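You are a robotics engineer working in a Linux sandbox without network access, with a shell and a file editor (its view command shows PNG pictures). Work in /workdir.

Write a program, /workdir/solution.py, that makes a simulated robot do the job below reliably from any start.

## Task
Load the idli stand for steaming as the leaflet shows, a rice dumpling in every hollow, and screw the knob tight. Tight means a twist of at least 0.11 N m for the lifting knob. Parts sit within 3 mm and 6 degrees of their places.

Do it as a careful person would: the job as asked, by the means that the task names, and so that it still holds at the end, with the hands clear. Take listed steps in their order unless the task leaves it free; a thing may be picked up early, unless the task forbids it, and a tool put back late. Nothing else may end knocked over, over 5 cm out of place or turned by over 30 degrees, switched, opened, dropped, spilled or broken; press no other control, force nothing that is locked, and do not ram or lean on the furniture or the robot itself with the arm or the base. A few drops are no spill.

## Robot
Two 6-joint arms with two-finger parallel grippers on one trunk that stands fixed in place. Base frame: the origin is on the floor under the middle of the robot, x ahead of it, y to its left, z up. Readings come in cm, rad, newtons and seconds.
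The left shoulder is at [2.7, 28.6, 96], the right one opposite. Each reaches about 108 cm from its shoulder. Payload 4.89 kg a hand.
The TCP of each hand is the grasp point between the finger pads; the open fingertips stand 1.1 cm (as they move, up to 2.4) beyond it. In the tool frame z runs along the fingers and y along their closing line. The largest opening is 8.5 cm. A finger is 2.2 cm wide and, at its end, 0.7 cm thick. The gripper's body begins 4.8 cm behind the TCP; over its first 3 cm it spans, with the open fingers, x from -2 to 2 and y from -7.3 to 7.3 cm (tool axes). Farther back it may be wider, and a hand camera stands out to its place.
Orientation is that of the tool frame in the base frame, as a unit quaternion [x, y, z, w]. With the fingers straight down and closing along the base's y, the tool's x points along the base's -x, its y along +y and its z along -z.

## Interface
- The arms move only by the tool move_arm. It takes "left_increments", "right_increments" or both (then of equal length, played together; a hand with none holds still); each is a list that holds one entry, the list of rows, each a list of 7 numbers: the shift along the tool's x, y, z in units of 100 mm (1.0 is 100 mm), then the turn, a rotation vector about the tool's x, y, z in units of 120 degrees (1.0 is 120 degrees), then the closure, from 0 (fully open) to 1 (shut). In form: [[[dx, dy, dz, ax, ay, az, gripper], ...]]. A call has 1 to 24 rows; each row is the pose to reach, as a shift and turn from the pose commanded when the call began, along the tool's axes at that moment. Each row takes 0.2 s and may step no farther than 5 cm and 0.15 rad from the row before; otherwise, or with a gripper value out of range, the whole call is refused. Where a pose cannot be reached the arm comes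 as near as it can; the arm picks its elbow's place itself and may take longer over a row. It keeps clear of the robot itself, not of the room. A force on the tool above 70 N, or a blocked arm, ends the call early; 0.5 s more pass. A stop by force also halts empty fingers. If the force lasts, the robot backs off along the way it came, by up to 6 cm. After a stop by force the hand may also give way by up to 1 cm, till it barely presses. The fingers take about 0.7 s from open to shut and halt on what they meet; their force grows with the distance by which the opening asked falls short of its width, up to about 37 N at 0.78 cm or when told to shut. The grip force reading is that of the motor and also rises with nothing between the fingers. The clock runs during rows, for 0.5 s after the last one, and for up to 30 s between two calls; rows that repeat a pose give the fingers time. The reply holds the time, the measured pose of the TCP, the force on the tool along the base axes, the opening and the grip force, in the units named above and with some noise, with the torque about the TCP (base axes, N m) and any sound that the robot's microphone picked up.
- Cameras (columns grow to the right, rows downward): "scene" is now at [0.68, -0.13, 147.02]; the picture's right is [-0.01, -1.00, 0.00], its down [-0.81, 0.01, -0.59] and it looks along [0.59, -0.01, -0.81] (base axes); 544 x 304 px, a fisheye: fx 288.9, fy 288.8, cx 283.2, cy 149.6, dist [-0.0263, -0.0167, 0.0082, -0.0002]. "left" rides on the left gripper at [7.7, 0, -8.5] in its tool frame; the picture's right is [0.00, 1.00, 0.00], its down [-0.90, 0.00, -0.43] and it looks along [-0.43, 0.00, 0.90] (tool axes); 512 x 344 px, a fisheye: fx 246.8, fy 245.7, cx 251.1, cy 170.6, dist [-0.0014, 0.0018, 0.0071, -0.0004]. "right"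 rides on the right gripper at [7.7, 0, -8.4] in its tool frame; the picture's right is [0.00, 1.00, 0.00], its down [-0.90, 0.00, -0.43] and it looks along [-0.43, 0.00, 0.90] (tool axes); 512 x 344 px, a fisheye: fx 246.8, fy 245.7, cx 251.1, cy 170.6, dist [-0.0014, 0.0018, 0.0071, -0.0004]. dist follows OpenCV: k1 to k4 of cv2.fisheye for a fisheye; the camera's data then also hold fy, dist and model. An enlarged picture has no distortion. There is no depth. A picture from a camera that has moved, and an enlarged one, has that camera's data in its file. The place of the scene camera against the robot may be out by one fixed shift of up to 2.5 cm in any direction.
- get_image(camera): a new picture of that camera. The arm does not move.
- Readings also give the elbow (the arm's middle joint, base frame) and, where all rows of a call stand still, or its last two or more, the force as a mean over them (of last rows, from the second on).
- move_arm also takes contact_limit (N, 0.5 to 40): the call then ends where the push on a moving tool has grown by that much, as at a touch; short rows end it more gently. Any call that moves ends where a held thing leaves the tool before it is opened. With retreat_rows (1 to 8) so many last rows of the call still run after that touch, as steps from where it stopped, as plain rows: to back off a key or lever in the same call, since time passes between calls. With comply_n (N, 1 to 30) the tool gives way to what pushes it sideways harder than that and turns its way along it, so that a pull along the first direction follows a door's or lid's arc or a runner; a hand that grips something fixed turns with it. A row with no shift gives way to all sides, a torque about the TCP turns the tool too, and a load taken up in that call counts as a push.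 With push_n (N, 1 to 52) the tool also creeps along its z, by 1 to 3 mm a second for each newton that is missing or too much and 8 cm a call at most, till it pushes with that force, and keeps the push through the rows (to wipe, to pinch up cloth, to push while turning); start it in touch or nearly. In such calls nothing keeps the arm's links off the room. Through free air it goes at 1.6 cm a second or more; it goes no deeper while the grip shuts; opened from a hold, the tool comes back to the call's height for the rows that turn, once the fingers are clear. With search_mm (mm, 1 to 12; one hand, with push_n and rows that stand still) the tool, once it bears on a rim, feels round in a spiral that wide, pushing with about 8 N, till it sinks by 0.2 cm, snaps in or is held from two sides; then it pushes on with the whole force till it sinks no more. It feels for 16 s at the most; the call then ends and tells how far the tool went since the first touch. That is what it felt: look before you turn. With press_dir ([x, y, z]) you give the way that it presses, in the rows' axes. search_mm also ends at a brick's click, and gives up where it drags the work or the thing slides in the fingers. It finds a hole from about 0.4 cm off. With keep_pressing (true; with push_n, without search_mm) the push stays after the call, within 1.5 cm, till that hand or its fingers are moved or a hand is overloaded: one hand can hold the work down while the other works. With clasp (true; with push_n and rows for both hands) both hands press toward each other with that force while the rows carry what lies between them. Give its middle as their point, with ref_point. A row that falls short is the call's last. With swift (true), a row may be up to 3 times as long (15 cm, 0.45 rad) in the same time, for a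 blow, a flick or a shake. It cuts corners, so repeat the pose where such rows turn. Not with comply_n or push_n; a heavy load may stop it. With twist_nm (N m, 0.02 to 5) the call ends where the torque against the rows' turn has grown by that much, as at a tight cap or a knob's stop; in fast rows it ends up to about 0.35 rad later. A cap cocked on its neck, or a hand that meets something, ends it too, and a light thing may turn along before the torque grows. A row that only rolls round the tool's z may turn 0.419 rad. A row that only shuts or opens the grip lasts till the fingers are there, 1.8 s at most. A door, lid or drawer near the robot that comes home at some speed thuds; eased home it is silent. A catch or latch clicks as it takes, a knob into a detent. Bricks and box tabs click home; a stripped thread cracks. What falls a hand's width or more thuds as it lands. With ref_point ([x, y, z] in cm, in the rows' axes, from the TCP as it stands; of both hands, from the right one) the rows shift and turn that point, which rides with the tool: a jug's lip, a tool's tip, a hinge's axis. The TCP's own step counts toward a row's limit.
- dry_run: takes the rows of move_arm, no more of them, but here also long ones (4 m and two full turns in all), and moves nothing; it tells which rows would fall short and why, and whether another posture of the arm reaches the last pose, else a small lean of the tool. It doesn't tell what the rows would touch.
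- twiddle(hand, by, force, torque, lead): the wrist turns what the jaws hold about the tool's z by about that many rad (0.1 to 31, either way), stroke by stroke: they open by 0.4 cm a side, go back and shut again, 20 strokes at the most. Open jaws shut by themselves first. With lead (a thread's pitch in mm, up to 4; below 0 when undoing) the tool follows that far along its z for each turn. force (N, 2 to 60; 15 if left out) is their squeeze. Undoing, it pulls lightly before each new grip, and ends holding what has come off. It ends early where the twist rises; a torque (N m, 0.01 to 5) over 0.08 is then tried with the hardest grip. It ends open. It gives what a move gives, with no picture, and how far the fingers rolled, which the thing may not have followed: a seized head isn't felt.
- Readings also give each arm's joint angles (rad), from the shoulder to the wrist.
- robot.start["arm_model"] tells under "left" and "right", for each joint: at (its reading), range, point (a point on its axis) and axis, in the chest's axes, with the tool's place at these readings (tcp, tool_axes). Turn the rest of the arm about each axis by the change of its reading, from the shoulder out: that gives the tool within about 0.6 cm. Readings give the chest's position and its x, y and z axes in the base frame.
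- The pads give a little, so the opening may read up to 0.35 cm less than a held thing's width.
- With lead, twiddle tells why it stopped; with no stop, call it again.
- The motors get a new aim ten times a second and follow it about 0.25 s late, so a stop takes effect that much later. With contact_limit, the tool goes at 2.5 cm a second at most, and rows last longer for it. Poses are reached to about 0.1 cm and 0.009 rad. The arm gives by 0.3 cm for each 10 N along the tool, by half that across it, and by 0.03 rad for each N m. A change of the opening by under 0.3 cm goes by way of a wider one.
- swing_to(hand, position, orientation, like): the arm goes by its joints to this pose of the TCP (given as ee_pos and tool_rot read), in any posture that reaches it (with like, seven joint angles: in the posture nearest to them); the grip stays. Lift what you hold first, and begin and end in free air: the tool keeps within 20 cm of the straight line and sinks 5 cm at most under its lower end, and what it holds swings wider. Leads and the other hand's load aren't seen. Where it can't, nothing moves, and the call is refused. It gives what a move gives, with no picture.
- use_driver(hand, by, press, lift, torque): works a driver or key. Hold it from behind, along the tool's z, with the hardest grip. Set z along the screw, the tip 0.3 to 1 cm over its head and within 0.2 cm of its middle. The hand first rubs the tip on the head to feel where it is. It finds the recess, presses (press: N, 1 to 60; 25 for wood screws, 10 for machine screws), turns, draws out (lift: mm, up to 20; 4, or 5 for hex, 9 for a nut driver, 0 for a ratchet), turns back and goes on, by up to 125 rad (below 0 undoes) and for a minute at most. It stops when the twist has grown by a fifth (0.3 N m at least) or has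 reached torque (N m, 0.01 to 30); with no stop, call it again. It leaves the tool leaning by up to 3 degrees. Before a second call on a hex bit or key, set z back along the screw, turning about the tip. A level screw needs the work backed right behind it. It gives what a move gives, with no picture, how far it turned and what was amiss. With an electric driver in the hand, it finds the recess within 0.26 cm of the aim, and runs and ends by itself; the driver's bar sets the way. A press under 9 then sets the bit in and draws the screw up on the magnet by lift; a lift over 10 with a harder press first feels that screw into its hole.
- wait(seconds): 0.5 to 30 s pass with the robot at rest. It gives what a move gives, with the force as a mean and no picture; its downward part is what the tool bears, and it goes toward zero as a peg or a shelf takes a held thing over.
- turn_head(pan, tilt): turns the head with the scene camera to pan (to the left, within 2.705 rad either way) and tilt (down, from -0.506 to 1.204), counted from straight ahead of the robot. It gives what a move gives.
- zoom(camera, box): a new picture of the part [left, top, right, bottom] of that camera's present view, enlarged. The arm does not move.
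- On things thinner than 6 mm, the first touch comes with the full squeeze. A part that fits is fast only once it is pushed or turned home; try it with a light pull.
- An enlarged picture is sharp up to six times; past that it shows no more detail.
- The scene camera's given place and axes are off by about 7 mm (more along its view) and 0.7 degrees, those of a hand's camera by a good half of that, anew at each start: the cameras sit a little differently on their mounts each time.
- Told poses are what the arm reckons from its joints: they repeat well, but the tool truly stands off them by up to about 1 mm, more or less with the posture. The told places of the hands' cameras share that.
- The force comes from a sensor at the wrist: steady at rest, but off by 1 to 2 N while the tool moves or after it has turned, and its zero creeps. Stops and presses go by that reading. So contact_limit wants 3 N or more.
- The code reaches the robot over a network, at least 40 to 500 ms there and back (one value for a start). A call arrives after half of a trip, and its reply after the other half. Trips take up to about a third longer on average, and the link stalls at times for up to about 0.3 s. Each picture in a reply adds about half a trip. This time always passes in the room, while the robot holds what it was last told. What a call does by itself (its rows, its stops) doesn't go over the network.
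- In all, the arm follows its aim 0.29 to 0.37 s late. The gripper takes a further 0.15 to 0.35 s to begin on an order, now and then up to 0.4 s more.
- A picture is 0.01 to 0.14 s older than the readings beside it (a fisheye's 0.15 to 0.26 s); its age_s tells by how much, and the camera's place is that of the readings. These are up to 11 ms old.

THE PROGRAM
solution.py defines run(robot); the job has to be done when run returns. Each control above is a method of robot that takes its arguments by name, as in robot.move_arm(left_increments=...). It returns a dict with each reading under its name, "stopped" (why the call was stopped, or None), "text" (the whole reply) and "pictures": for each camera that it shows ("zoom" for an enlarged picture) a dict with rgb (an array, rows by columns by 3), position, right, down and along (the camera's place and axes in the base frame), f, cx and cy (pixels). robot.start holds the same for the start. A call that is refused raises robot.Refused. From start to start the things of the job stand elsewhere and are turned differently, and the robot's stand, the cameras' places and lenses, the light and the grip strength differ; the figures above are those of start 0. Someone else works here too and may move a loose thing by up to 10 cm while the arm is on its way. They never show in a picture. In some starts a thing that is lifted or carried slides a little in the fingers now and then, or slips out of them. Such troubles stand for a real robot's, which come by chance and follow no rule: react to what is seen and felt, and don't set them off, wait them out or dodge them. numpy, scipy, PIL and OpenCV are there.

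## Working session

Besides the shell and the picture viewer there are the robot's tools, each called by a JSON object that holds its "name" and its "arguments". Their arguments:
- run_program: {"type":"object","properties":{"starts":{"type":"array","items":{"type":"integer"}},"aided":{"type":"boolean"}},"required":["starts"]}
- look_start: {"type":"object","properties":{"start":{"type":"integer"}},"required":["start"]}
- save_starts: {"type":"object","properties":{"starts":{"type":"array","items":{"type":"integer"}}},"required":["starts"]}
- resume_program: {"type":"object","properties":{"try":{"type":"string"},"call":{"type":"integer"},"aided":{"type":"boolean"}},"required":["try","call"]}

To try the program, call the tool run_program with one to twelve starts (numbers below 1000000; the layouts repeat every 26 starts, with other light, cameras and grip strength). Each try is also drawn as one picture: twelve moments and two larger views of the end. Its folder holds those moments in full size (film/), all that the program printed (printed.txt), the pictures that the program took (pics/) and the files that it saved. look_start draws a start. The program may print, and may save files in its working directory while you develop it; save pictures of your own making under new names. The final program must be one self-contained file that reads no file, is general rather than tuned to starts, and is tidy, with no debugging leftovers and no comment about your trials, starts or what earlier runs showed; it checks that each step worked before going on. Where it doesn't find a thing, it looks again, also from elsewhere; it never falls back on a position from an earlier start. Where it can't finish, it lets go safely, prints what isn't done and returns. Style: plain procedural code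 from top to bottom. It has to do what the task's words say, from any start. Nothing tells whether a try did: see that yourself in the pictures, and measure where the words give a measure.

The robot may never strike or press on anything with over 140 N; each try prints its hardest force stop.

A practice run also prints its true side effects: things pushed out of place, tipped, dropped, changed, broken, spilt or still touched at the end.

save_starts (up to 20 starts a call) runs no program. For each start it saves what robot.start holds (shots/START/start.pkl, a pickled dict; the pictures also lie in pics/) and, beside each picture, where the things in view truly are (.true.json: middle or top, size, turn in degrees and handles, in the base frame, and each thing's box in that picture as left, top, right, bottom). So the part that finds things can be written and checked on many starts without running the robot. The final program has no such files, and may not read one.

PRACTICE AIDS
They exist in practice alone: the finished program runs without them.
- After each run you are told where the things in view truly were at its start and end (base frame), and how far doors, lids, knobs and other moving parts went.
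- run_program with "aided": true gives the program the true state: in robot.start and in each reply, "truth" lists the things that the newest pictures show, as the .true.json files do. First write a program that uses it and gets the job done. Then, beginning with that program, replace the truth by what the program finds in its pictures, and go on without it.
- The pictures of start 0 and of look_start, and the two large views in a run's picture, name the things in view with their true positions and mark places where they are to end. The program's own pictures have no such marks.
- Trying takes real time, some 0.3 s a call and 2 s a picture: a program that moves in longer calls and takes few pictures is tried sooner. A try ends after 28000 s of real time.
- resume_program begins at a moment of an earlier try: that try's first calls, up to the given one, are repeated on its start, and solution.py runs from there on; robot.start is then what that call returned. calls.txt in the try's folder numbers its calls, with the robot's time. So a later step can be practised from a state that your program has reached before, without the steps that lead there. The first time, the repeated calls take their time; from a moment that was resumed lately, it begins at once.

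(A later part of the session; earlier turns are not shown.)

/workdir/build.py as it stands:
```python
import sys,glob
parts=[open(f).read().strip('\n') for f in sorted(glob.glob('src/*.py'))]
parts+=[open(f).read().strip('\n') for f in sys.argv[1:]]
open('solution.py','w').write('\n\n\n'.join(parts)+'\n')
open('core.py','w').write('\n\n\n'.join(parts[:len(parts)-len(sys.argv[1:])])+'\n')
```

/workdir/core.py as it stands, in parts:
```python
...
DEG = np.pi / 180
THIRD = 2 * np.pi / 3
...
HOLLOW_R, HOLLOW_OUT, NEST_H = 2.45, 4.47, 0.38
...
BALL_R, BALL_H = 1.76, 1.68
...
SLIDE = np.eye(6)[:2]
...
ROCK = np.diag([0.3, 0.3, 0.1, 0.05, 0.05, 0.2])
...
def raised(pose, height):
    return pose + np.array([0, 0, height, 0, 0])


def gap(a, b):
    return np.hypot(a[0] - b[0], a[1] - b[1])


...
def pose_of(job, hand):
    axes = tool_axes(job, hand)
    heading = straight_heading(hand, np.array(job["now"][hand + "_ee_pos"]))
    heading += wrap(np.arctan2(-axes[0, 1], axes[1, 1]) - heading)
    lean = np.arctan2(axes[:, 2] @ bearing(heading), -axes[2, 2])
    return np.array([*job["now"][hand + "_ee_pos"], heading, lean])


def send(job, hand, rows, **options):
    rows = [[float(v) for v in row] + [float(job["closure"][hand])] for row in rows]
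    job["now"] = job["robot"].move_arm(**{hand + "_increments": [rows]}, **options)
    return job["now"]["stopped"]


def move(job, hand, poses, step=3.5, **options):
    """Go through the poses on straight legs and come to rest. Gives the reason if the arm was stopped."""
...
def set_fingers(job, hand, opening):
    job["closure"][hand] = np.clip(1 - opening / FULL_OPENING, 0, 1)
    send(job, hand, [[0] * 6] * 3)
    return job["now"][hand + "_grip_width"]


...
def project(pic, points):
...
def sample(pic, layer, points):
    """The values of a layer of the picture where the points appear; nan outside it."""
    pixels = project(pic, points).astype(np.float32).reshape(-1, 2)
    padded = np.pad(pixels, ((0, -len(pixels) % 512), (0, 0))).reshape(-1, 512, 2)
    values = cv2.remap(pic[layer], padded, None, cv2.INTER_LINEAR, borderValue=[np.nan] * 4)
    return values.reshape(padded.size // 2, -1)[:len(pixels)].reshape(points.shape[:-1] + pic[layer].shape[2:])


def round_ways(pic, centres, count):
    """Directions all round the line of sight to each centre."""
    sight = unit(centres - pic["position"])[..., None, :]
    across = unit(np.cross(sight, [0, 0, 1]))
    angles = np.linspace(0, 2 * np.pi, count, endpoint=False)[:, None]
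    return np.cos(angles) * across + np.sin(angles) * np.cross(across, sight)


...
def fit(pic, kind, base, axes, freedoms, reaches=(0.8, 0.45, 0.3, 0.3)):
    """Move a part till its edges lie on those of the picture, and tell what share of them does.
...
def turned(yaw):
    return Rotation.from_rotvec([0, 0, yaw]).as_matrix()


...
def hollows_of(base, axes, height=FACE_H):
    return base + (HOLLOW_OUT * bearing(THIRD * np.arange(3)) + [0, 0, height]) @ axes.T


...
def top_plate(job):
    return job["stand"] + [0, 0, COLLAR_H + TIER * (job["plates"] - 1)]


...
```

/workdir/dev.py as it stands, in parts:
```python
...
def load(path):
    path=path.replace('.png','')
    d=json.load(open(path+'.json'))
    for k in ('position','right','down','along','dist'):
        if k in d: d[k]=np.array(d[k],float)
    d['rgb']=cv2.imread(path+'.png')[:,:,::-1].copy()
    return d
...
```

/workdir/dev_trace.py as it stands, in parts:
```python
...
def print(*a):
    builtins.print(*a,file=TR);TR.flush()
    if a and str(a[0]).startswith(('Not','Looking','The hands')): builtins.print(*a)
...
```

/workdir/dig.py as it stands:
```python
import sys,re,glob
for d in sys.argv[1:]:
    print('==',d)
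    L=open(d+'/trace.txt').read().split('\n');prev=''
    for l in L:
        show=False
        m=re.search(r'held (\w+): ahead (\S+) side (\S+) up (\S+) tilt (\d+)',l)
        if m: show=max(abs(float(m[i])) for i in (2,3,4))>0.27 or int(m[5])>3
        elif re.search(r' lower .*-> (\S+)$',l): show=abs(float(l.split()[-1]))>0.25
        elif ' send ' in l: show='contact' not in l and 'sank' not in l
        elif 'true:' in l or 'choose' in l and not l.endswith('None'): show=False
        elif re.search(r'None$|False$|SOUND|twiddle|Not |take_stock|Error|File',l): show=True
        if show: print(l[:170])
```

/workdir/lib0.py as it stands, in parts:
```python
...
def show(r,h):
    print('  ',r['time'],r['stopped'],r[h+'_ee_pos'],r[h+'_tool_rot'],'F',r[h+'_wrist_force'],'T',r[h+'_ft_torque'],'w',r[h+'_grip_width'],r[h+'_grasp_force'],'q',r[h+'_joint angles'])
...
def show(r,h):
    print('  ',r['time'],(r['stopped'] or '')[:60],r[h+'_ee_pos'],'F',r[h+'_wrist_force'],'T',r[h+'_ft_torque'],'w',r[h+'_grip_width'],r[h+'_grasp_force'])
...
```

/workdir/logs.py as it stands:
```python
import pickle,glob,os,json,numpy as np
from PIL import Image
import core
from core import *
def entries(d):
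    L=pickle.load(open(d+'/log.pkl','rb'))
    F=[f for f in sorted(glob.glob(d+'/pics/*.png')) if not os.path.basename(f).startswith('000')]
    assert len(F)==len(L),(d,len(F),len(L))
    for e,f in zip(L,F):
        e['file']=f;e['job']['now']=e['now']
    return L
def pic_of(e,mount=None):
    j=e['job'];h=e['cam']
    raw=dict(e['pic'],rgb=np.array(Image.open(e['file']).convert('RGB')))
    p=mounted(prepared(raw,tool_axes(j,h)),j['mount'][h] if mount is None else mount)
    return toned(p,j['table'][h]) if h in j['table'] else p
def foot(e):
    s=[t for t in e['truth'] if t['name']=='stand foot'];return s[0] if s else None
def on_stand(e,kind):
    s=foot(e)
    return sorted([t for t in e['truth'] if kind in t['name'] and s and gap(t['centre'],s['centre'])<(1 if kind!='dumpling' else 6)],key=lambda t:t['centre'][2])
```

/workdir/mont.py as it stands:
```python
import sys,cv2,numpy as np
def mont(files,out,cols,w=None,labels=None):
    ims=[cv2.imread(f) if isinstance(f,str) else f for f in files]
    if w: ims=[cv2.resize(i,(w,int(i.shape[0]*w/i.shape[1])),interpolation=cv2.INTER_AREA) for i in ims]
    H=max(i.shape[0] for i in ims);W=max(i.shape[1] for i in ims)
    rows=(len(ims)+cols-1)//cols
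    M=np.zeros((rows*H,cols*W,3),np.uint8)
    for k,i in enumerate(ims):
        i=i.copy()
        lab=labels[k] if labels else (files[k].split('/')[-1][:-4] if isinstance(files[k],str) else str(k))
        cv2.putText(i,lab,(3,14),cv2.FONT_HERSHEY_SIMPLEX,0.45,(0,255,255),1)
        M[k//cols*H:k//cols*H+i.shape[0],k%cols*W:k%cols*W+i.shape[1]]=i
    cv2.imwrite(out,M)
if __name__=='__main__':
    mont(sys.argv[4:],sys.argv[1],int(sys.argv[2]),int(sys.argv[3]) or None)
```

```bash
cd /workdir && for s in 1 4 6; do echo == $s; grep -E "twiddle|mean_twist" runs/019_start$s/trace.txt | cut -c1-200 | head -24; done
```

```text
== 1
   twiddle None 13.998 [87.05, -10.47, 92.22] [-0.17, -0.46, 0.08] [-3.1, 0.8, 0.9]
   twiddle None 13.998 [87.06, -10.41, 92.09] [-0.13, 0.08, -0.02] [0.5, 0.9, -0.1]
   twiddle the twist at the wrist rose to the torque asked for 9.599 [87.11, -10.22, 91.99] [-0.13, 0.0, 0.03] [0.2, 0.9, 0.0]
 989.9 #388 mean_twist right -> -0.01
1003.1 #397 mean_twist right -> 0.06
1013.7 #405 mean_twist right -> 0.09
1024.7 #413 mean_twist right -> 0.12
1033.9 #421 mean_twist right -> -0.08
== 4
   twiddle None 13.998 [80.95, -6.54, 92.23] [0.14, 0.25, 0.05] [1.7, -0.8, -1.4]
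   twiddle None 13.998 [80.97, -6.49, 92.03] [-0.02, 0.07, -0.03] [0.4, 0.3, 0.2]
   twiddle the twist at the wrist rose to the torque asked for 9.652 [80.95, -6.49, 91.99] [-0.04, 0.04, 0.01] [0.2, 0.3, -0.3]
 709.7 #281 mean_twist right -> -0.01
 722.4 #290 mean_twist right -> 0.11
 730.5 #298 mean_twist right -> -0.06
 738.4 #306 mean_twist right -> -0.05
 746.3 #314 mean_twist right -> -0.06
   twiddle the twist at the wrist rose to the torque asked for 0.0 [80.79, -6.47, 91.75] [-0.01, -0.13, -0.01] [-1.0, 0.0, 0.0]
 786.3 #334 mean_twist right -> -0.02
 795.7 #343 mean_twist right -> -0.07
 804.5 #351 mean_twist right -> -0.09
 813.0 #359 mean_twist right -> -0.10
 821.0 #367 mean_twist right -> -0.08
   twiddle the twist at the wrist rose to the torque asked for 0.0 [80.77, -6.38, 91.63] [0.01, -0.06, -0.01] [-0.4, 0.0, -0.1]
 861.5 #387 mean_twist right -> -0.01
 870.9 #396 mean_twist right -> -0.04
 879.6 #404 mean_twist right -> -0.03
 888.5 #412 mean_twist right -> -0.07
 897.8 #420 mean_twist right -> -0.01
   twiddle the twist at the wrist rose to the torque asked for 0.0 [80.82, -6.33, 91.66] [0.02, -0.03, 0.01] [-0.1, -0.2, 0.1]
 938.3 #440 mean_twist right -> -0.02
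 948.1 #449 mean_twist right -> -0.09
 956.0 #457 mean_twist right -> -0.04
== 6
   twiddle None 13.998 [80.97, -4.5, 92.13] [0.47, -0.18, -0.08] [-1.0, -3.0, -0.6]
   twiddle None 13.998 [80.98, -4.42, 91.84] [-0.04, -0.01, -0.01] [-0.1, 0.1, -0.7]
   twiddle the twist at the wrist rose to the torque asked for 9.687 [80.98, -4.38, 91.68] [0.03, 0.06, -0.01] [0.7, -0.2, -1.5]
 767.2 #299 mean_twist right -> -0.01
 779.6 #308 mean_twist right -> 0.03
 789.4 #316 mean_twist right -> 0.01
 799.0 #324 mean_twist right -> 0.02
 807.8 #332 mean_twist right -> -0.02
   twiddle the twist at the wrist rose to the torque asked for 0.0 [80.77, -4.58, 91.72] [0.04, -0.09, 0.03] [-0.8, -0.3, -1.0]
 850.2 #352 mean_twist right -> 0.01
 860.7 #361 mean_twist right -> -0.07
 869.8 #369 mean_twist right -> -0.04
 878.8 #377 mean_twist right -> -0.09
 887.4 #385 mean_twist right -> -0.04
   twiddle the twist at the wrist rose to the torque asked for 0.0 [80.58, -4.58, 91.69] [0.05, 0.02, -0.01] [0.1, -0.4, 0.2]
 929.5 #405 mean_twist right -> -0.00
 939.8 #414 mean_twist right -> -0.07
 948.3 #422 mean_twist right -> -0.06
 957.2 #430 mean_twist right -> -0.05
 965.9 #438 mean_twist right -> -0.06
   twiddle the twist at the wrist rose to the torque asked for 0.0 [80.59, -4.53, 91.69] [0.0, -0.08, 0.0] [-0.6, 0.0, -1.1]
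1007.6 #458 mean_twist right -> 0.02
1018.0 #467 mean_twist right -> -0.05
1027.0 #475 mean_twist right -> -0.05
```

```bash
cd /workdir && cat dev_tq.py; ls runs | tail -12; for d in runs/018*; do echo $d; cat $d/printed.txt | cut -c1-200 | head -70; done
```

```text
def run(robot):
    job={"robot":robot,"now":robot.start,"closure":{"left":0,"right":.5}}
    hand='right'
    def tr():
        r=robot.get_image(camera=hand)
        print('  truth',[(t['name'][-4:],t['yaw'],t['centre']) for t in r['truth'] if t['name'] in('lifting knob','stand foot')])
    tr()
    r=job['now']=robot.twiddle(hand=hand,by=14,force=15,torque=0.05,lead=1.25);print(r['stopped'],r['fingers rolled'],r[hand+'_ft_torque'],r[hand+'_joint angles'][-1],r[hand+'_grip_width']);tr()
    set_fingers(job,hand,0)
    print(job['now'][hand+'_ft_torque'],job['now'][hand+'_wrist_force'],job['now'][hand+'_joint angles'][-1]);out=[]
    for i in range(22):
        s=send(job,hand,[[0,0,0,0,0,.05/THIRD]]*3);n=job['now'];out.append(n[hand+'_ft_torque'][2])
        if i%7==6: tr()
    print(out);print(n['text'].count('mean'),[k for k in n if 'mean' in k])
017_start11
017_start4
017_start5
017_start6
017_start7
017_start8
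017_start9
018_start5
019_start0
019_start1
019_start4
019_start6
runs/018_start5
  truth [('foot', -88.0, [86.1, -14.3, 81.5]), ('knob', 108.0, [86.1, -14.3, 89.7])]
the twist at the wrist rose to the torque asked for 10.524 [0.12, -0.08, 0.0] -0.23 4.93
  truth [('foot', -89.0, [86.0, -14.3, 81.5]), ('knob', -135.0, [86.0, -14.3, 89.5])]
[0.08, -0.13, -0.02] [-0.7, -0.6, 0.1] -0.23
  truth [('foot', -89.0, [86.0, -14.3, 81.5]), ('knob', -155.0, [86.0, -14.3, 89.5])]
  truth [('foot', -93.0, [86.0, -14.2, 81.5]), ('knob', -175.0, [86.0, -14.2, 89.5])]
  truth [('foot', -106.0, [86.1, -14.1, 81.5]), ('knob', 166.0, [86.1, -14.1, 89.5])]
[0.05, 0.06, 0.06, 0.07, 0.12, 0.1, 0.15, 0.14, 0.17, 0.2, 0.1, 0.24, 0.23, 0.26, 0.18, 0.12, 0.21, 0.16, 0.22, 0.13, 0.3, 0.23]
2 ['left_mean force', 'right_mean force']
```

```bash
cd /workdir && grep -n -B3 -A16 -m1 twiddle runs/019_start6/trace.txt | cut -c1-200; grep -E "twiddle" runs/017_start*/trace.txt | cut -c1-200 | grep -v None | head -30; sed -n 296,336p runs/019_start6/calls.txt | cut -c1-200
```

```text
197- 576.5 #283 check_stand q0.46  -> [81.05 -4.54 84.95] (yaw 36.0 tilt 2.5)
198-      true: [80.9 -4.4] | du r4.5 z87.0 y35 t0 | pl r0.1 z86.4 y-83 t0 | du r4.5 z87.0 y-80 t0 | du r4.3 z87.0 y154 t2 | kn r0.0 z90.3 y0 t0
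199- 581.0 #286 check_stand q0.45  -> [81.08 -4.51 85.  ] (yaw 36.4 tilt 1.8)
200:   twiddle None 13.998 [80.97, -4.5, 92.13] [0.47, -0.18, -0.08] [-1.0, -3.0, -0.6]
201-   twiddle None 13.998 [80.98, -4.42, 91.84] [-0.04, -0.01, -0.01] [-0.1, 0.1, -0.7]
202-   twiddle the twist at the wrist rose to the torque asked for 9.687 [80.98, -4.38, 91.68] [0.03, 0.06, -0.01] [0.7, -0.2, -1.5]
203- 767.2 #299 mean_twist right -> -0.01
204- 779.6 #308 mean_twist right -> 0.03
205- 789.4 #316 mean_twist right -> 0.01
206- 799.0 #324 mean_twist right -> 0.02
207- 800.6 #325 send right -> stopped in row 3 (right hand): the torque grew by the amount asked; the commanded pose is now the measured one
208- 807.8 #332 mean_twist right -> -0.02
209-Looking again, as the knob did not come tight.
210-      true: [80.6 -4.5] | du r4.6 z87.0 y26 t0 | pl r0.1 z86.4 y-92 t0 | du r4.4 z87.0 y-88 t0 | du r4.3 z87.0 y146 t0 | kn r0.0 z89.5 y0 t0
211- 814.2 #336 find_round plate [81.05 -4.5  85.  ] 11 -> [80.77 -4.55 85.  ] (yaw 28.2 tilt 0.0) 0.45
212- 814.2 #336 hollow_scores [80.74 -4.61 84.97] (yaw 27.6 tilt 0.0) -> [1.02 1.4  1.62]
213-      true: [80.6 -4.5] | du r4.6 z87.0 y26 t0 | pl r0.1 z86.4 y-92 t0 | du r4.4 z87.0 y-88 t0 | du r4.3 z87.0 y146 t0 | kn r0.0 z89.5 y0 t0
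214- 817.7 #338 find_round plate [80.74 -4.61 85.  ] 11 -> [80.8  -4.53 85.  ] (yaw 28.4 tilt 0.0) 0.46
215- 817.7 #338 hollow_scores [80.76 -4.54 84.97] (yaw 28.7 tilt 0.0) -> [1.42 1.43 1.41]
216-      true: [80.6 -4.5] | du r4.6 z87.0 y26 t0 | pl r0.1 z86.4 y-92 t0 | du r4.4 z87.0 y-88 t0 | du r4.3 z87.0 y146 t0 | kn r0.0 z89.5 y0 t0
runs/017_start10/trace.txt:   twiddle the twist at the wrist rose to the torque asked for 10.053 [83.78, -9.33, 91.66] [0.39, 0.25, -0.01] [1.7, -2.6, 0.7]
runs/017_start11/trace.txt:   twiddle the twist at the wrist rose to the torque asked for 10.071 [77.74, -19.2, 91.65] [0.15, -0.15, -0.03] [-1.3, -1.3, 0.2]
runs/017_start5/trace.txt:   twiddle the twist at the wrist rose to the torque asked for 11.083 [86.05, -14.12, 91.72] [-0.27, 0.01, 0.01] [0.0, 2.1, 0.4]
runs/017_start6/trace.txt:   twiddle the jaws are shut, and hold nothing 0.0 [81.29, -4.77, 94.52] [0.07, 0.01, -0.01] [0.1, -0.5, 0.4]
runs/017_start6/trace.txt:   twiddle the jaws are shut, and hold nothing 0.0 [81.29, -4.77, 94.51] [0.1, 0.0, 0.0] [0.1, -0.7, 0.4]
runs/017_start6/trace.txt:   twiddle the jaws are shut, and hold nothing 0.0 [81.29, -4.77, 94.51] [0.06, 0.02, 0.01] [0.2, -0.5, 0.5]
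runs/017_start6/trace.txt:   twiddle the jaws are shut, and hold nothing 0.0 [81.3, -4.77, 94.51] [-0.03, 0.05, 0.01] [0.4, 0.1, 0.3]
runs/017_start6/trace.txt:   twiddle the jaws are shut, and hold nothing 0.0 [81.29, -4.77, 94.51] [0.04, 0.09, 0.01] [0.5, -0.3, -0.1]
runs/017_start6/trace.txt:   twiddle the jaws are shut, and hold nothing 0.0 [81.29, -4.77, 94.51] [-0.01, 0.1, 0.0] [0.7, 0.0, 0.2]
runs/017_start7/trace.txt:   twiddle the twist at the wrist rose to the torque asked for 9.652 [86.26, -9.06, 91.78] [0.02, 0.13, 0.0] [0.7, -0.4, -0.1]
runs/017_start8/trace.txt:   twiddle the twist at the wrist rose to the torque asked for 9.652 [86.7, -9.55, 91.98] [-0.02, -0.06, 0.01] [-0.5, 0.1, 0.3]
runs/017_start9/trace.txt:   twiddle the twist at the wrist rose to the torque asked for 10.105 [85.06, -13.91, 91.97] [-0.04, -0.12, -0.01] [-0.8, 0.4, -0.5]
296 764.1 s move_arm
297 765.1 s move_arm
298 766.1 s move_arm
299 767.2 s move_arm
300 769.0 s move_arm
301 772.6 s move_arm
302 773.6 s move_arm
303 774.6 s move_arm
304 775.6 s move_arm
305 776.6 s move_arm
306 777.6 s move_arm
307 778.6 s move_arm
308 779.6 s move_arm
309 782.2 s move_arm
310 783.3 s move_arm
311 784.3 s move_arm
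312 785.3 s move_arm
313 786.3 s move_arm
314 787.3 s move_arm
315 788.3 s move_arm
316 789.4 s move_arm
317 792.0 s move_arm
318 793.0 s move_arm
319 794.0 s move_arm
320 795.0 s move_arm
321 796.0 s move_arm
322 797.0 s move_arm
323 798.0 s move_arm
324 799.0 s move_arm
325 800.6 s move_arm
326 801.6 s move_arm
327 802.6 s move_arm
328 803.6 s move_arm
329 804.7 s move_arm
330 805.7 s move_arm
331 806.7 s move_arm
332 807.8 s move_arm
333 809.6 s move_arm
334 811.2 s move_arm
335 814.2 s move_arm
336 814.4 s get_image
```

```bash
cd /workdir && sed -n 284,293p runs/019_start6/calls.txt; grep -n twiddle runs/017_start5/calls.txt runs/019_start4/calls.txt | head -8; cat > dev_tq.py <<'E'
def run(robot):
    job={"robot":robot,"now":robot.start,"closure":{"left":0,"right":.5}}
    hand='right'
    def tr(tag=''):
        r=robot.get_image(camera=hand)
        T={t['name']:t for t in r['truth']};k,f=T['lifting knob'],T['stand foot']
        n=job['now']
        print(tag,'rel',(k['yaw']-f['yaw'])%360,'foot',f['yaw'],f['centre'][:2],'hand %.1f'%(pose_of(job,hand)[3]/DEG),n[hand+'_ft_torque'][2],n[hand+'_wrist_force'],n[hand+'_ee_pos'][2])
    set_fingers(job,hand,4.85);tr('begin')
    for T in (0.11,0.11,0.15,0.15,0.2,0.2,0.3):
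        set_fingers(job,hand,4.85)
        pose=pose_of(job,hand)
        if T==0.11 and 'h0' not in job: job['h0']=pose[3]+0.3;job['z']=pose[2]
        pose[3]=job['h0'];pose[4]=0;pose[2]=job['z']
        move(job,hand,[pose])
        set_fingers(job,hand,1.8)
        move(job,hand,[raised(pose,-0.2)]);tr('  pressed')
        s=send(job,hand,[[0,0,0,0,0,0.04*(i+1)/THIRD] for i in range(24)],twist_nm=T)
        tr(str(T)+' '+str(s)[:20])
E
python3 build.py dev_tq.py
```

```text
284 578.8 s move_arm
285 581.0 s move_arm
286 581.3 s get_image
287 584.5 s move_arm
288 638.6 s twiddle
289 704.7 s twiddle
290 755.9 s twiddle
291 757.9 s move_arm
292 760.1 s move_arm
293 761.1 s move_arm
runs/017_start5/calls.txt:283:283 663.7 s twiddle
runs/017_start5/calls.txt:284:284 729.6 s twiddle
runs/017_start5/calls.txt:285:285 784.0 s twiddle
runs/019_start4/calls.txt:270:270 583.6 s twiddle
runs/019_start4/calls.txt:271:271 648.9 s twiddle
runs/019_start4/calls.txt:272:272 699.3 s twiddle
runs/019_start4/calls.txt:325:325 775.9 s twiddle
runs/019_start4/calls.txt:378:378 851.8 s twiddle
```

{"name": "resume_program", "arguments": {"try": "runs/019_start6", "call": 290, "aided": true}}

```text
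start 6: the program ran to its end; ended at 819 s after 51 calls; force stops 0; side effects: idli knob is still touched; picture: runs/020_start6/film.png
truly, at the start (base frame, cm): stand foot middle [81.0, -4.5, 81.5], turned -91.0 degrees; idli plate middle [72.4, 14.4, 75.4], turned -101.0 degrees; rice dumpling middle [76.8, -44.7, 76.1], turned -80.0 degrees; rice dumpling middle [68.6, -17.2, 75.7], turned 94.0 degrees; rice dumpling middle [86.7, -18.6, 75.7], turned -152.0 degrees; brass spacer middle [74.7, -15.9, 74.9], turned 91.0 degrees; idli plate middle [70.4, 38.0, 75.4], turned 63.0 degrees; rice dumpling middle [70.5, -44.4, 76.1], turned 156.0 degrees; rice dumpling middle [91.3, -34.9, 75.7], turned -120.0 degrees; rice dumpling middle [69.5, -54.1, 75.7], turned -94.0 degrees; brass spacer middle [92.4, -2.4, 74.9], turned 133.0 degrees; idli plate middle [101.9, 26.6, 75.4], turned 2.0 degrees; rice dumpling middle [92.1, -9.6, 75.7], turned -23.0 degrees; rice dumpling middle [61.9, -37.3, 75.7], turned 64.0 degrees; rice dumpling middle [97.6, -36.4, 75.7], turned -97.0 degrees; lifting knob middle [83.2, -55.0, 75.7], turned 111.0 degrees
truly, at the end (base frame, cm): stand foot middle [80.9, -4.3, 81.5], turned -91.0 degrees; idli plate middle [80.9, -4.3, 77.0], turned -112.0 degrees; rice dumpling middle [84.5, -1.7, 87.0], turned 20.0 degrees; rice dumpling middle [76.7, -2.6, 77.6], turned 102.0 degrees; rice dumpling middle [81.4, -8.7, 77.6], turned -127.0 degrees; brass spacer middle [80.9, -4.3, 84.0], turned 99.0 degrees; idli plate middle [80.9, -4.3, 86.4], turned 7.0 degrees; rice dumpling middle [81.5, -8.6, 87.0], turned -101.0 degrees; rice dumpling middle [84.3, -1.6, 82.3], turned -92.0 degrees; rice dumpling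 middle [76.9, -2.5, 87.0], turned -53.0 degrees; brass spacer middle [80.9, -4.3, 79.3], turned 114.0 degrees; idli plate middle [80.8, -4.3, 81.7], turned 7.0 degrees; rice dumpling middle [84.4, -1.6, 77.6], turned -45.0 degrees; rice dumpling middle [76.9, -2.5, 82.3], turned 92.0 degrees; rice dumpling middle [81.5, -8.6, 82.3], turned -64.0 degrees; lifting knob middle [80.9, -4.3, 89.5], turned 130.0 degrees
begin rel 240.0 foot -91.0 [80.9, -4.3] hand 6.3 -0.01 [0.3, -0.2, -0.8] 91.68
  pressed rel 240.0 foot -91.0 [80.9, -4.3] hand 23.4 -0.02 [-1.0, 1.2, 4.5] 91.72
0.11 stopped in row 3 (ri rel 239.0 foot -91.0 [80.9, -4.3] hand 22.1 -0.06 [-0.3, 1.1, 0.2] 91.72
  pressed rel 238.0 foot -91.0 [80.9, -4.3] hand 23.4 0.08 [-1.2, -0.1, 2.3] 91.63
0.11 stopped in row 3 (ri rel 233.0 foot -91.0 [80.9, -4.3] hand 17.4 -0.11 [-0.1, 0.1, 1.1] 91.63
  pressed rel 233.0 foot -91.0 [80.9, -4.3] hand 23.4 -0.03 [0.5, 0.3, 2.4] 91.65
0.15 stopped in row 2 (ri rel 232.0 foot -91.0 [80.9, -4.3] hand 22.5 -0.15 [0.1, 0.1, 0.4] 91.65
  pressed rel 232.0 foot -91.0 [80.9, -4.3] hand 23.5 0.1 [-0.1, -0.3, 4.5] 91.67
0.15 stopped in row 4 (ri rel 226.0 foot -91.0 [80.9, -4.3] hand 17.2 -0.22 [-0.3, 0.1, -0.1] 91.67
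  pressed rel 226.0 foot -91.0 [80.9, -4.3] hand 23.4 -0.11 [-1.1, 0.0, 3.0] 91.67
0.2 stopped in row 3 (ri rel 226.0 foot -91.0 [80.9, -4.3] hand 22.7 -0.18 [0.4, 0.0, 0.2] 91.67
  pressed rel 226.0 foot -91.0 [80.9, -4.3] hand 23.4 0.01 [-0.1, 0.4, 3.6] 91.69
0.2 stopped in row 3 (ri rel 225.0 foot -91.0 [80.9, -4.3] hand 22.3 -0.2 [-1.0, 0.2, 0.4] 91.69
  pressed rel 225.0 foot -91.0 [80.9, -4.3] hand 23.5 0.01 [-0.8, -0.6, 4.4] 91.7
0.3 stopped in row 3 (ri rel 221.0 foot -91.0 [80.9, -4.3] hand 18.6 -0.22 [-0.2, 0.1, 0.3] 91.7
```

```bash
cd /workdir && cat > dev_tq.py <<'E'
def run(robot):
    job={"robot":robot,"now":robot.start,"closure":{"left":0,"right":.5}}
    hand='right'
    def tr(tag=''):
        r=robot.get_image(camera=hand)
        T={t['name']:t for t in r['truth']};k,f=T['lifting knob'],T['stand foot']
        n=job['now']
        print(tag,'rel',(k['yaw']-f['yaw'])%360,'foot',f['yaw'],f['centre'][:2],'hand %.1f'%(pose_of(job,hand)[3]/DEG),n[hand+'_ft_torque'][2],n[hand+'_ee_pos'][2])
    set_fingers(job,hand,4.85);tr('begin')
    for T in (0.07,0.11,0.11,0.15,0.15,0.13):
        r=job['now']=robot.twiddle(hand=hand,by=1.2,force=15,torque=T,lead=1.25)
        tr('%s %s %s'%(T,str(r['stopped'])[-22:],r['fingers rolled']))
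    set_fingers(job,hand,1.8);out=[]
    for i in range(8):
        send(job,hand,[[0,0,0,0,0,.02/THIRD]]*3);out.append(job['now'][hand+'_ft_torque'][2])
    tr(str(out))
    set_fingers(job,hand,4.85)
E
python3 build.py dev_tq.py
```

```text
(no output)
```

{"name": "resume_program", "arguments": {"try": "runs/019_start6", "call": 290, "aided": true}}

```text
start 6: the program ran to its end; ended at 852 s after 25 calls; force stops 0; side effects: none; picture: runs/021_start6/film.png
truly, at the start (base frame, cm): stand foot middle [81.0, -4.5, 81.5], turned -91.0 degrees; idli plate middle [72.4, 14.4, 75.4], turned -101.0 degrees; rice dumpling middle [76.8, -44.7, 76.1], turned -80.0 degrees; rice dumpling middle [68.6, -17.2, 75.7], turned 94.0 degrees; rice dumpling middle [86.7, -18.6, 75.7], turned -152.0 degrees; brass spacer middle [74.7, -15.9, 74.9], turned 91.0 degrees; idli plate middle [70.4, 38.0, 75.4], turned 63.0 degrees; rice dumpling middle [70.5, -44.4, 76.1], turned 156.0 degrees; rice dumpling middle [91.3, -34.9, 75.7], turned -120.0 degrees; rice dumpling middle [69.5, -54.1, 75.7], turned -94.0 degrees; brass spacer middle [92.4, -2.4, 74.9], turned 133.0 degrees; idli plate middle [101.9, 26.6, 75.4], turned 2.0 degrees; rice dumpling middle [92.1, -9.6, 75.7], turned -23.0 degrees; rice dumpling middle [61.9, -37.3, 75.7], turned 64.0 degrees; rice dumpling middle [97.6, -36.4, 75.7], turned -97.0 degrees; lifting knob middle [83.2, -55.0, 75.7], turned 111.0 degrees
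truly, at the end (base frame, cm): stand foot middle [80.9, -4.3, 81.5], turned -91.0 degrees; idli plate middle [80.9, -4.3, 77.0], turned -112.0 degrees; rice dumpling middle [84.6, -1.7, 87.0], turned 19.0 degrees; rice dumpling middle [76.8, -2.6, 77.6], turned 102.0 degrees; idli plate middle [80.9, -4.3, 86.4], turned 6.0 degrees; rice dumpling middle [81.5, -8.6, 87.0], turned -101.0 degrees; rice dumpling middle [77.0, -2.4, 87.0], turned -54.0 degrees; idli plate middle [80.8, -4.3, 81.7], turned 6.0 degrees; rice dumpling middle [76.9, -2.4, 82.3], turned 91.0 degrees; lifting knob middle [80.9, -4.3, 89.5], turned 124.0 degrees; leaflet middle [108.5, -5.0, 87.3], turned -85.0 degrees; steel tray middle [74.5, -37.0, 74.7], turned -90.0 degrees
begin rel 240.0 foot -91.0 [80.9, -4.3] hand 6.3 -0.01 91.68
0.07 o the torque asked for 0.0 rel 239.0 foot -91.0 [80.9, -4.3] hand 6.6 -0.05 91.71
0.11 o the torque asked for 0.017 rel 235.0 foot -91.0 [80.9, -4.3] hand 3.4 -0.03 91.72
0.11 o the torque asked for 0.017 rel 233.0 foot -91.0 [80.9, -4.3] hand 2.7 -0.04 91.74
0.15 o the torque asked for 0.017 rel 228.0 foot -91.0 [80.9, -4.3] hand -1.0 -0.03 91.77
0.15 o the torque asked for 0.017 rel 225.0 foot -91.0 [80.9, -4.3] hand -2.4 -0.03 91.8
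0.13 o the torque asked for 0.0 rel 223.0 foot -91.0 [80.9, -4.3] hand -2.2 -0.01 91.84
[0.14, 0.18, 0.14, 0.11, 0.18, 0.21, 0.27, 0.24] rel 215.0 foot -91.0 [80.9, -4.3] hand -11.1 0.24 91.84
```

```bash
cd /workdir
python3 dig.py runs/019_start1 | head -70; grep -h hollow_scores runs/019_start1/trace.txt | cut -c1-140 | head -40
```

```text
== runs/019_start1
  55.0 #32 take_stock  -> None
  73.7 #39 take_hold right foot [89.7 -11.3 87.23 h11 l25] -> None
  84.2 #45 count_if_on_rod q0.07 plate -> False
  87.8 #47 count_if_on_rod q0.05 plate -> False
  87.8 #47 shift_stand [ 87.  -10.5  74. ] -> None
 121.3 #62 take_hold left plate [69.4 0.2 78.06 h-23 l36] -> None
 158.9 #77 take_hold right dumpling [86.0 -22.6 76.92 h29 l28] -> None
 173.8 #82 lower [89.0 -6.2 79.78 h-54 l28] 4 -> -0.40
 193.2 #92 take_hold right dumpling [93.8 -23.8 76.98 h3 l22] -> None
 207.3 #97 lower [88.6 -14.8 79.86 h50 l22] 4 -> -0.46
 224.3 #106 take_hold right dumpling [72.7 -22.1 76.98 h6 l22] -> None
 238.1 #111 lower [82.1 -10.3 79.73 h13 l22] 4 -> -0.40
 245.8 #117 count_if_on_rod q0.43 spacer -> False
 249.3 #119 count_if_on_rod q0.23 spacer -> False
 279.8 #136 take_stock  -> None
 298.6 #143 take_hold right spacer [106.1 -46.9 76.81 h-11 l32] -> None
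 333.7 #158 take_hold left plate [88.0 13.8 78.06 h-14 l36] -> None
 342.4 #163 lower [86.4 -10.3 84.36 h-22 l36] -> 8.58
 368.2 #173 take_hold left plate [86.4 -10.3 84.36 h-22 l36] -> None
 373.7 #177 turn_plate  -> None
 392.9 #184 take_hold right dumpling [89.1 -29.9 77.03 h-1 l15] -> None
 404.7 #189 lower [89.2 -7.1 84.58 h42 l15] 4 -> -0.45
 422.6 #199 take_hold right dumpling [72.7 -29.3 76.98 h-1 l22] -> None
 434.8 #204 lower [88.6 -14.7 84.59 h50 l22] 4 -> -0.44
 451.6 #213 take_hold right dumpling [63.0 -31.1 76.98 h-3 l22] -> None
 463.6 #218 lower [82.1 -10.2 84.53 h13 l22] 4 -> -0.38
 481.1 #227 take_hold right spacer [61.3 -59.3 76.84 h-31 l27] -> None
 490.8 #232 lower [86.8 -10.5 85.94 h12 l27] -> 5.67
 535.7 #244 take_hold left plate [70.2 18.1 78.06 h15 l36] -> None
 544.4 #249 lower [86.5 -10.1 89.06 h-46 l36] -> 3.74
 563.8 #258 take_hold left plate [86.5 -10.1 89.06 h-46 l36] -> None
 569.4 #262 turn_plate  -> None
 588.2 #269 take_hold right dumpling [88.3 -44.6 76.98 h1 l22] -> None
      held dumpling: ahead -0.03 side -0.07 up 0.04 tilt 7 yaw -95 w 3.53
 598.7 #274 lower [89.0 -7.0 89.17 h14 l22] 4 -> -0.41
 616.6 #283 take_hold right dumpling [95.4 -53.4 76.98 h-16 l22] -> None
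 627.1 #288 lower [88.5 -14.3 89.43 h-18 l22] 4 -> -0.40
 668.0 #312 take_stock  -> None
 685.4 #319 take_hold right dumpling [82.0 -62.3 76.98 h-25 l22] -> None
 696.4 #324 lower [82.2 -10.3 89.38 h13 l22] 4 -> -0.39
 725.0 #338 count_if_on_rod q0.49 knob -> False
 728.5 #340 count_if_on_rod q0.44 knob -> False
 758.8 #357 take_stock  -> None
 776.0 #364 take_hold right knob [76.9 -69.4 77.64 h-31 l30] -> None
   twiddle None 13.998 [87.05, -10.47, 92.22] [-0.17, -0.46, 0.08] [-3.1, 0.8, 0.9]
   twiddle None 13.998 [87.06, -10.41, 92.09] [-0.13, 0.08, -0.02] [0.5, 0.9, -0.1]
   twiddle the twist at the wrist rose to the torque asked for 9.599 [87.11, -10.22, 91.99] [-0.13, 0.0, 0.03] [0.2, 0.9, 0.0]
1025.8 #414 send right -> stopped in row 3 (right hand): the torque grew by the amount asked; the commanded pose is now the measured one
1074.1 #444 take_stock  -> None
1115.7 #466 take_stock  -> None
1157.6 #488 take_stock  -> None
1199.4 #510 take_stock  -> None
1241.4 #532 take_stock  -> None
1283.3 #554 take_stock  -> None
1325.0 #576 take_stock  -> None
Not done, as no dumpling was found where a hand can take it. The knob is not tight. Parts not on the stand: 1 dumpling.
  84.2 #45 hollow_scores [ 86.99 -10.36  74.  ] (yaw 0.0 tilt 0.0) -> [-0.07 -0.77 -0.69]
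  87.8 #47 hollow_scores [ 87.02 -10.36  74.  ] (yaw 0.0 tilt 0.0) -> [-0.33 -0.78 -0.83]
 177.6 #85 hollow_scores [ 86.87 -10.44  75.63] (yaw 56.5 tilt 2.3) -> [1.35 0.5  0.37]
 211.4 #100 hollow_scores [ 86.9  -10.35  75.66] (yaw 56.4 tilt 0.3) -> [1.09 0.49 1.3 ]
 242.1 #114 hollow_scores [ 87.03 -10.44  75.63] (yaw 55.7 tilt 1.5) -> [1.33 0.93 1.46]
 245.8 #117 hollow_scores [ 87.02 -10.41  75.6 ] (yaw 55.8 tilt 0.0) -> [1.22 1.36 0.9 ]
 249.3 #119 hollow_scores [ 87.04 -10.33  75.61] (yaw 56.1 tilt 0.0) -> [0.98 1.47 1.3 ]
 408.5 #192 hollow_scores [ 86.99 -10.55  80.34] (yaw 55.6 tilt 3.7) -> [1.02 0.79 0.42]
 438.6 #207 hollow_scores [ 86.95 -10.29  80.37] (yaw 55.9 tilt 0.6) -> [1.24 0.43 1.52]
 467.4 #221 hollow_scores [ 87.1  -10.45  80.33] (yaw 55.3 tilt 0.6) -> [1.83 1.44 1.88]
 602.5 #277 hollow_scores [ 86.98 -10.59  85.04] (yaw 56.3 tilt 2.4) -> [1.07 0.7  0.46]
 630.9 #291 hollow_scores [ 86.93 -10.43  85.07] (yaw 56.4 tilt 1.9) -> [0.97 0.5  0.98]
 634.3 #293 hollow_scores [ 86.99 -10.51  84.99] (yaw 56.3 tilt 0.0) -> [1.19 0.48 1.48]
 637.8 #295 hollow_scores [ 87.   -10.41  85.01] (yaw 57.1 tilt 0.0) -> [1.07 0.46 1.39]
 700.2 #327 hollow_scores [ 87.13 -10.52  85.04] (yaw 56.1 tilt 1.4) -> [1.99 1.62 2.15]
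 725.0 #338 hollow_scores [ 87.02 -10.51  84.99] (yaw 56.4 tilt 0.0) -> [1.31 1.22 1.51]
 728.5 #340 hollow_scores [ 87.02 -10.41  85.  ] (yaw 56.9 tilt 0.0) -> [1.1  1.39 1.39]
1040.4 #425 hollow_scores [ 87.1  -10.31  85.  ] (yaw 51.0 tilt 0.0) -> [1.04 1.43 1.46]
1043.8 #427 hollow_scores [ 87.15 -10.19  85.  ] (yaw 51.7 tilt 0.0) -> [0.44 1.28 1.5 ]
1082.0 #447 hollow_scores [ 87.14 -10.3   85.  ] (yaw 50.6 tilt 0.0) -> [1.11 1.31 1.52]
1085.5 #449 hollow_scores [ 87.11 -10.19  85.  ] (yaw 51.8 tilt 0.0) -> [0.41 1.29 1.48]
1124.0 #469 hollow_scores [ 87.11 -10.29  85.  ] (yaw 51.0 tilt 0.0) -> [1.06 1.31 1.56]
1127.5 #471 hollow_scores [ 87.09 -10.21  85.  ] (yaw 52.0 tilt 0.0) -> [0.32 1.38 1.47]
1165.7 #491 hollow_scores [ 87.11 -10.28  85.  ] (yaw 50.9 tilt 0.0) -> [1.26 1.5  1.57]
1169.2 #493 hollow_scores [ 87.1  -10.21  85.  ] (yaw 51.9 tilt 0.0) -> [0.35 1.21 1.42]
1207.6 #513 hollow_scores [ 87.13 -10.3   85.  ] (yaw 51.0 tilt 0.0) -> [1.03 1.21 1.63]
1211.0 #515 hollow_scores [ 87.11 -10.21  85.  ] (yaw 51.7 tilt 0.0) -> [0.31 1.31 1.53]
1249.6 #535 hollow_scores [ 87.1  -10.32  85.  ] (yaw 50.8 tilt 0.0) -> [1.2  1.39 1.54]
1253.1 #537 hollow_scores [ 87.09 -10.21  85.  ] (yaw 51.6 tilt 0.0) -> [0.35 1.37 1.44]
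1291.3 #557 hollow_scores [ 87.11 -10.3   85.  ] (yaw 50.6 tilt 0.0) -> [1.17 1.34 1.37]
1294.8 #559 hollow_scores [ 87.09 -10.2   84.99] (yaw 51.7 tilt 0.0) -> [0.4  1.34 1.5 ]
```

```bash
cd /workdir && cat > t_show.py <<'E'
import sys
from logs import *
from mont import mont
d=sys.argv[1];ns=[int(a) for a in sys.argv[2:]]
L={e['n']:e for e in entries(d)}
ims=[]
for n in ns:
    e=L[n];im=cv2.imread(e['file']);cv2.putText(im,'%d %s'%(n,e['tag']),(5,18),0,.6,(0,255,0),1);ims.append(im)
mont(ims,'/tmp/show.png',3,1536)
E
python3 t_show.py runs/019_start1 291 408 425 427 192 362 2>&1 | tail -3; grep -n -E "choose|measure" runs/019_start1/trace.txt | grep -A3 knob | cut -c1-200
```

```text
    e=L[n];im=cv2.imread(e['file']);cv2.putText(im,'%d %s'%(n,e['tag']),(5,18),0,.6,(0,255,0),1);ims.append(im)
      ~^^^
KeyError: 408
222: 700.2 #327 choose knob [ 87.01 -10.46  88.5 ] None -> [75.3 -63.2 77.76 h-28 l15] [86.7 -10.5 92.26 h12 l15] right [ 75.6 -63.3  74. ]
224: 707.3 #330 measure q0.49 [ 75.72 -63.19  74.  ] -> True
243: 758.8 #357 choose knob [ 86.93 -10.59  88.5 ] None -> [77.2 -69.9 77.64 h-31 l30] [86.3 -10.7 92.14 h12 l30] right [ 77.7 -70.2  74. ]
245: 768.9 #361 measure q0.60 [ 77.44 -69.73  74.  ] -> True
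263:1025.8 #414 send right -> stopped in row 3 (right hand): the torque grew by the amount asked; the commanded pose is now the measured one
```

```bash
cd /workdir && python3 t_show.py runs/019_start1 291 192 114 425 427 277 2>&1 | tail -3
```

```text
(no output)
```

View /tmp/show.png

```text
read_image /tmp/show.png failed: ret.returncode=1, ret.stderr=b'convert: the picture is 4608x2064 pixels; each side may be at most 4096\n'
```

```bash
cd /workdir && cat mont.py; sed -i "s#3,1536)#3,512)#" t_show.py; python3 t_show.py runs/019_start1 291 192 114 425 427 277 2>&1 | tail -3
```

```text
import sys,cv2,numpy as np
def mont(files,out,cols,w=None,labels=None):
    ims=[cv2.imread(f) if isinstance(f,str) else f for f in files]
    if w: ims=[cv2.resize(i,(w,int(i.shape[0]*w/i.shape[1])),interpolation=cv2.INTER_AREA) for i in ims]
    H=max(i.shape[0] for i in ims);W=max(i.shape[1] for i in ims)
    rows=(len(ims)+cols-1)//cols
    M=np.zeros((rows*H,cols*W,3),np.uint8)
    for k,i in enumerate(ims):
        i=i.copy()
        lab=labels[k] if labels else (files[k].split('/')[-1][:-4] if isinstance(files[k],str) else str(k))
        cv2.putText(i,lab,(3,14),cv2.FONT_HERSHEY_SIMPLEX,0.45,(0,255,255),1)
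        M[k//cols*H:k//cols*H+i.shape[0],k%cols*W:k%cols*W+i.shape[1]]=i
    cv2.imwrite(out,M)
if __name__=='__main__':
    mont(sys.argv[4:],sys.argv[1],int(sys.argv[2]),int(sys.argv[3]) or None)
```

View /tmp/show.png

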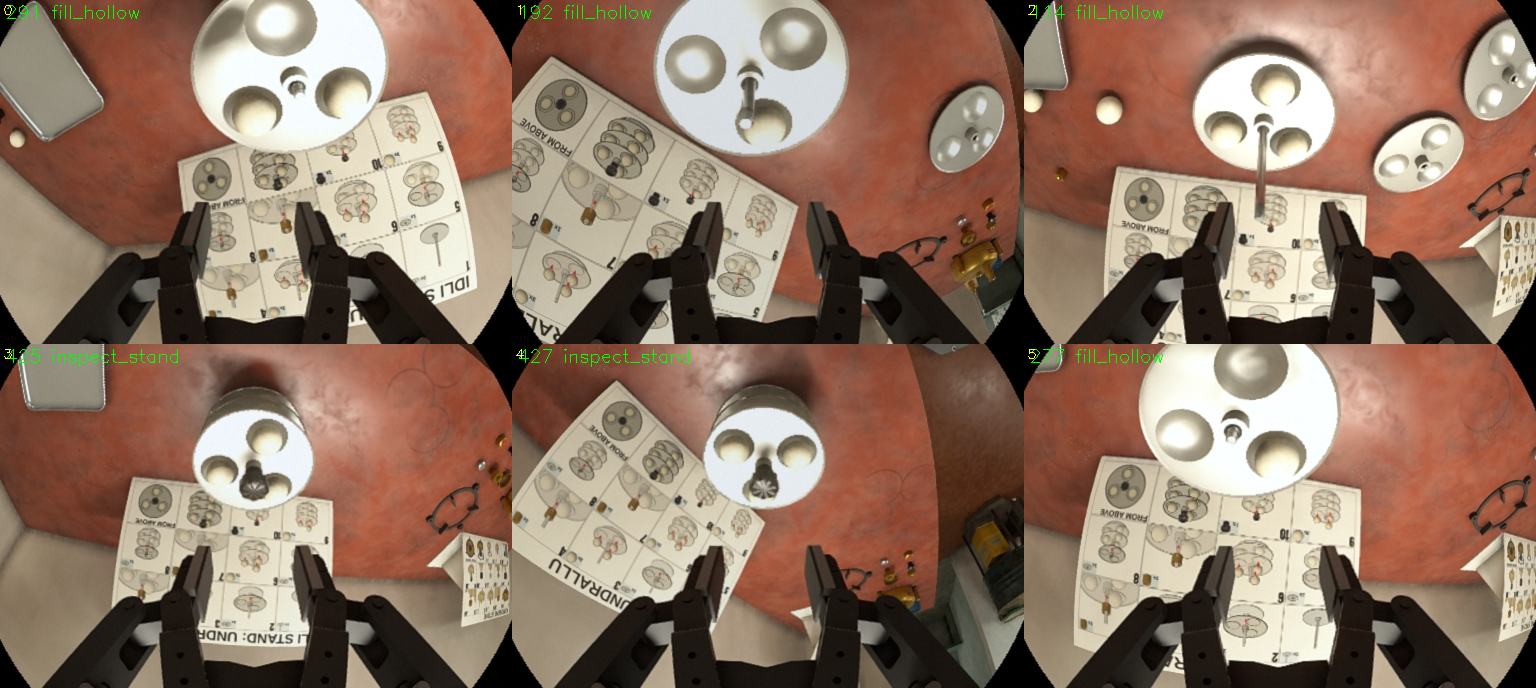

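```bash
cd /workdir && cat t_occ.py; python3 - <<'E'
from logs import *
import collections
for d in ['runs/017_start5','runs/019_start1']:
    L=entries(d);print(collections.Counter(e['tag'] for e in L), list(L[-1]['job']))
E
```

```text
import sys
from logs import *
R=[]
for d in sys.argv[1:]:
    for e in entries(d):
        j=e['job']
        if e['tag'] in('fill_hollow','thread') and foot(e) and not(j['plates']==3 and j['loose']['knob']==0):
            p=pic_of(e);base,axes,q=fit(p,'plate',top_plate(j),turned(j['yaw']),ROCK)
            if gap(base,j['stand'])>.6: continue
            red,green,light=np.moveaxis(p['colour']-j['table'][e['cam']],-1,0);p['y']=green-.17*red/.49
            for k,c in enumerate(hollows_of(base,axes,NEST_H)):
                b,_,qq=fit(p,'dumpling',c,np.eye(3),SLIDE,(.45,.3))
                c=b+[0,0,BALL_H];ways=round_ways(p,c,24)
                y=sample(p,'y',np.concatenate([c+s*BALL_R*ways for s in(.4,.6,.8)]))
                if np.isnan(y).mean()>.3: continue
                a,o=[sample(p,'colour',c+s*BALL_R*ways)[:,2] for s in(.85,1.12)]
                yi,yo=[sample(p,'y',c+s*BALL_R*ways) for s in(.8,1.15)]
                R.append((k in j['filled'],np.nanpercentile(y,80),qq,np.nanmean(np.abs(a-o)),np.nanmean(yi-yo),np.nanmean(yi)))
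R=np.array(R,float);np.save('/tmp/occ.npy',R)
Counter({'fetch': 33, 'survey_pictures': 15, 'bring_over': 15, 'fill_hollow': 9, 'calibrate': 8, 'thread': 6}) ['closure', 'held', 'mount', 'table', 'axis', 'wall', 'leaflet', 'tray', 'things', 'empty', 'loose', 'stand', 'plates', 'spacers', 'filled', 'yaw', 'now']
Counter({'close_pictures': 88, 'inspect_stand': 22, 'fill_hollow': 18, 'fetch': 16, 'thread': 12, 'calibrate': 8, 'first_look': 5, 'turn_plate': 2, 'shift_stand': 1, 'screw_knob': 1}) ['closure', 'hand', 'held', 'mount', 'table', 'axis', 'wall', 'leaflet', 'tray', 'things', 'empty', 'origin', 'stand', 'shifts', 'plates', 'spacers', 'knobs', 'filled', 'yaw', 'below', 'turns', 'grip', 'rolled', 'tight', 'now']
```

```bash
cd /workdir && cat > t_occ.py <<'E'
import sys
from logs import *
R=[]
for d in sys.argv[1:]:
    try: L=entries(d)
    except Exception as x: print(d,x);continue
    for e in L:
        j=e['job']
        if e['tag'] not in('fill_hollow','thread','inspect_stand','turn_plate') or j['held'] or not j['plates'] or not foot(e): continue
        if e['tag']=='thread' and j['plates']<3 and len(j['filled'])==3 and 'knobs' in j and j['plates']==j['spacers']: continue
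        p=pic_of(e);base,axes,q=fit(p,'plate',top_plate(j),turned(j['yaw']),ROCK)
        if gap(base,j['stand'])>.6 or q<.25: continue
        if [t for t in on_stand(e,'plate') if t['centre'][2]>base[2]+3]: continue
        for k,n in enumerate(hollows_of(base,axes,NEST_H)):
            lab=any(np.linalg.norm(np.array(t['centre'])-n-[0,0,BALL_H])<1.2 for t in e['truth'] if 'dumpling' in t['name'])
            if lab!=(k in j['filled']) and not(e['tag']=='inspect_stand' and lab): continue
            b,_,qq=fit(p,'dumpling',n,np.eye(3),SLIDE,(.45,.3))
            c=n+[0,0,BALL_H];w=round_ways(p,c,4);s=np.linspace(-3,3,49)
            G=c+s[None,:,None]*w[0]+s[:,None,None]*w[1]
            eye=p['position'];kn=bool(on_stand(e,'knob'))
            R.append(dict(lab=lab,q=qq,rgb=sample(p,'rgb',G),table=j['table'][e['cam']],d=d,n=e['n'],k=k,tag=e['tag'],c=c,eye=eye,base=base,knob=kn,shift=b-n,pix=project(p,c)))
pickle.dump(R,open('/tmp/occ.pkl','wb'));print(len(R),sum(r['lab'] for r in R))
E
python3 t_occ.py runs/016_* runs/017_* runs/019_* && python3 - <<'E'
import pickle,numpy as np,cv2
R=pickle.load(open('/tmp/occ.pkl','rb'));rng=np.random.default_rng(0)
rows=[]
for lab in (0,1):
    S=[r for r in R if r['lab']==lab];S=[S[i] for i in sorted(rng.choice(len(S),96,replace=False))]
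    rows+=[np.hstack([cv2.resize(np.nan_to_num(r['rgb'])[::-1,:,::-1].astype(np.uint8),(64,64)) for r in S[i:i+24]]) for i in range(0,96,24)]
cv2.imwrite('/tmp/show.png',np.vstack(rows))
E
```

```text
864 592
```

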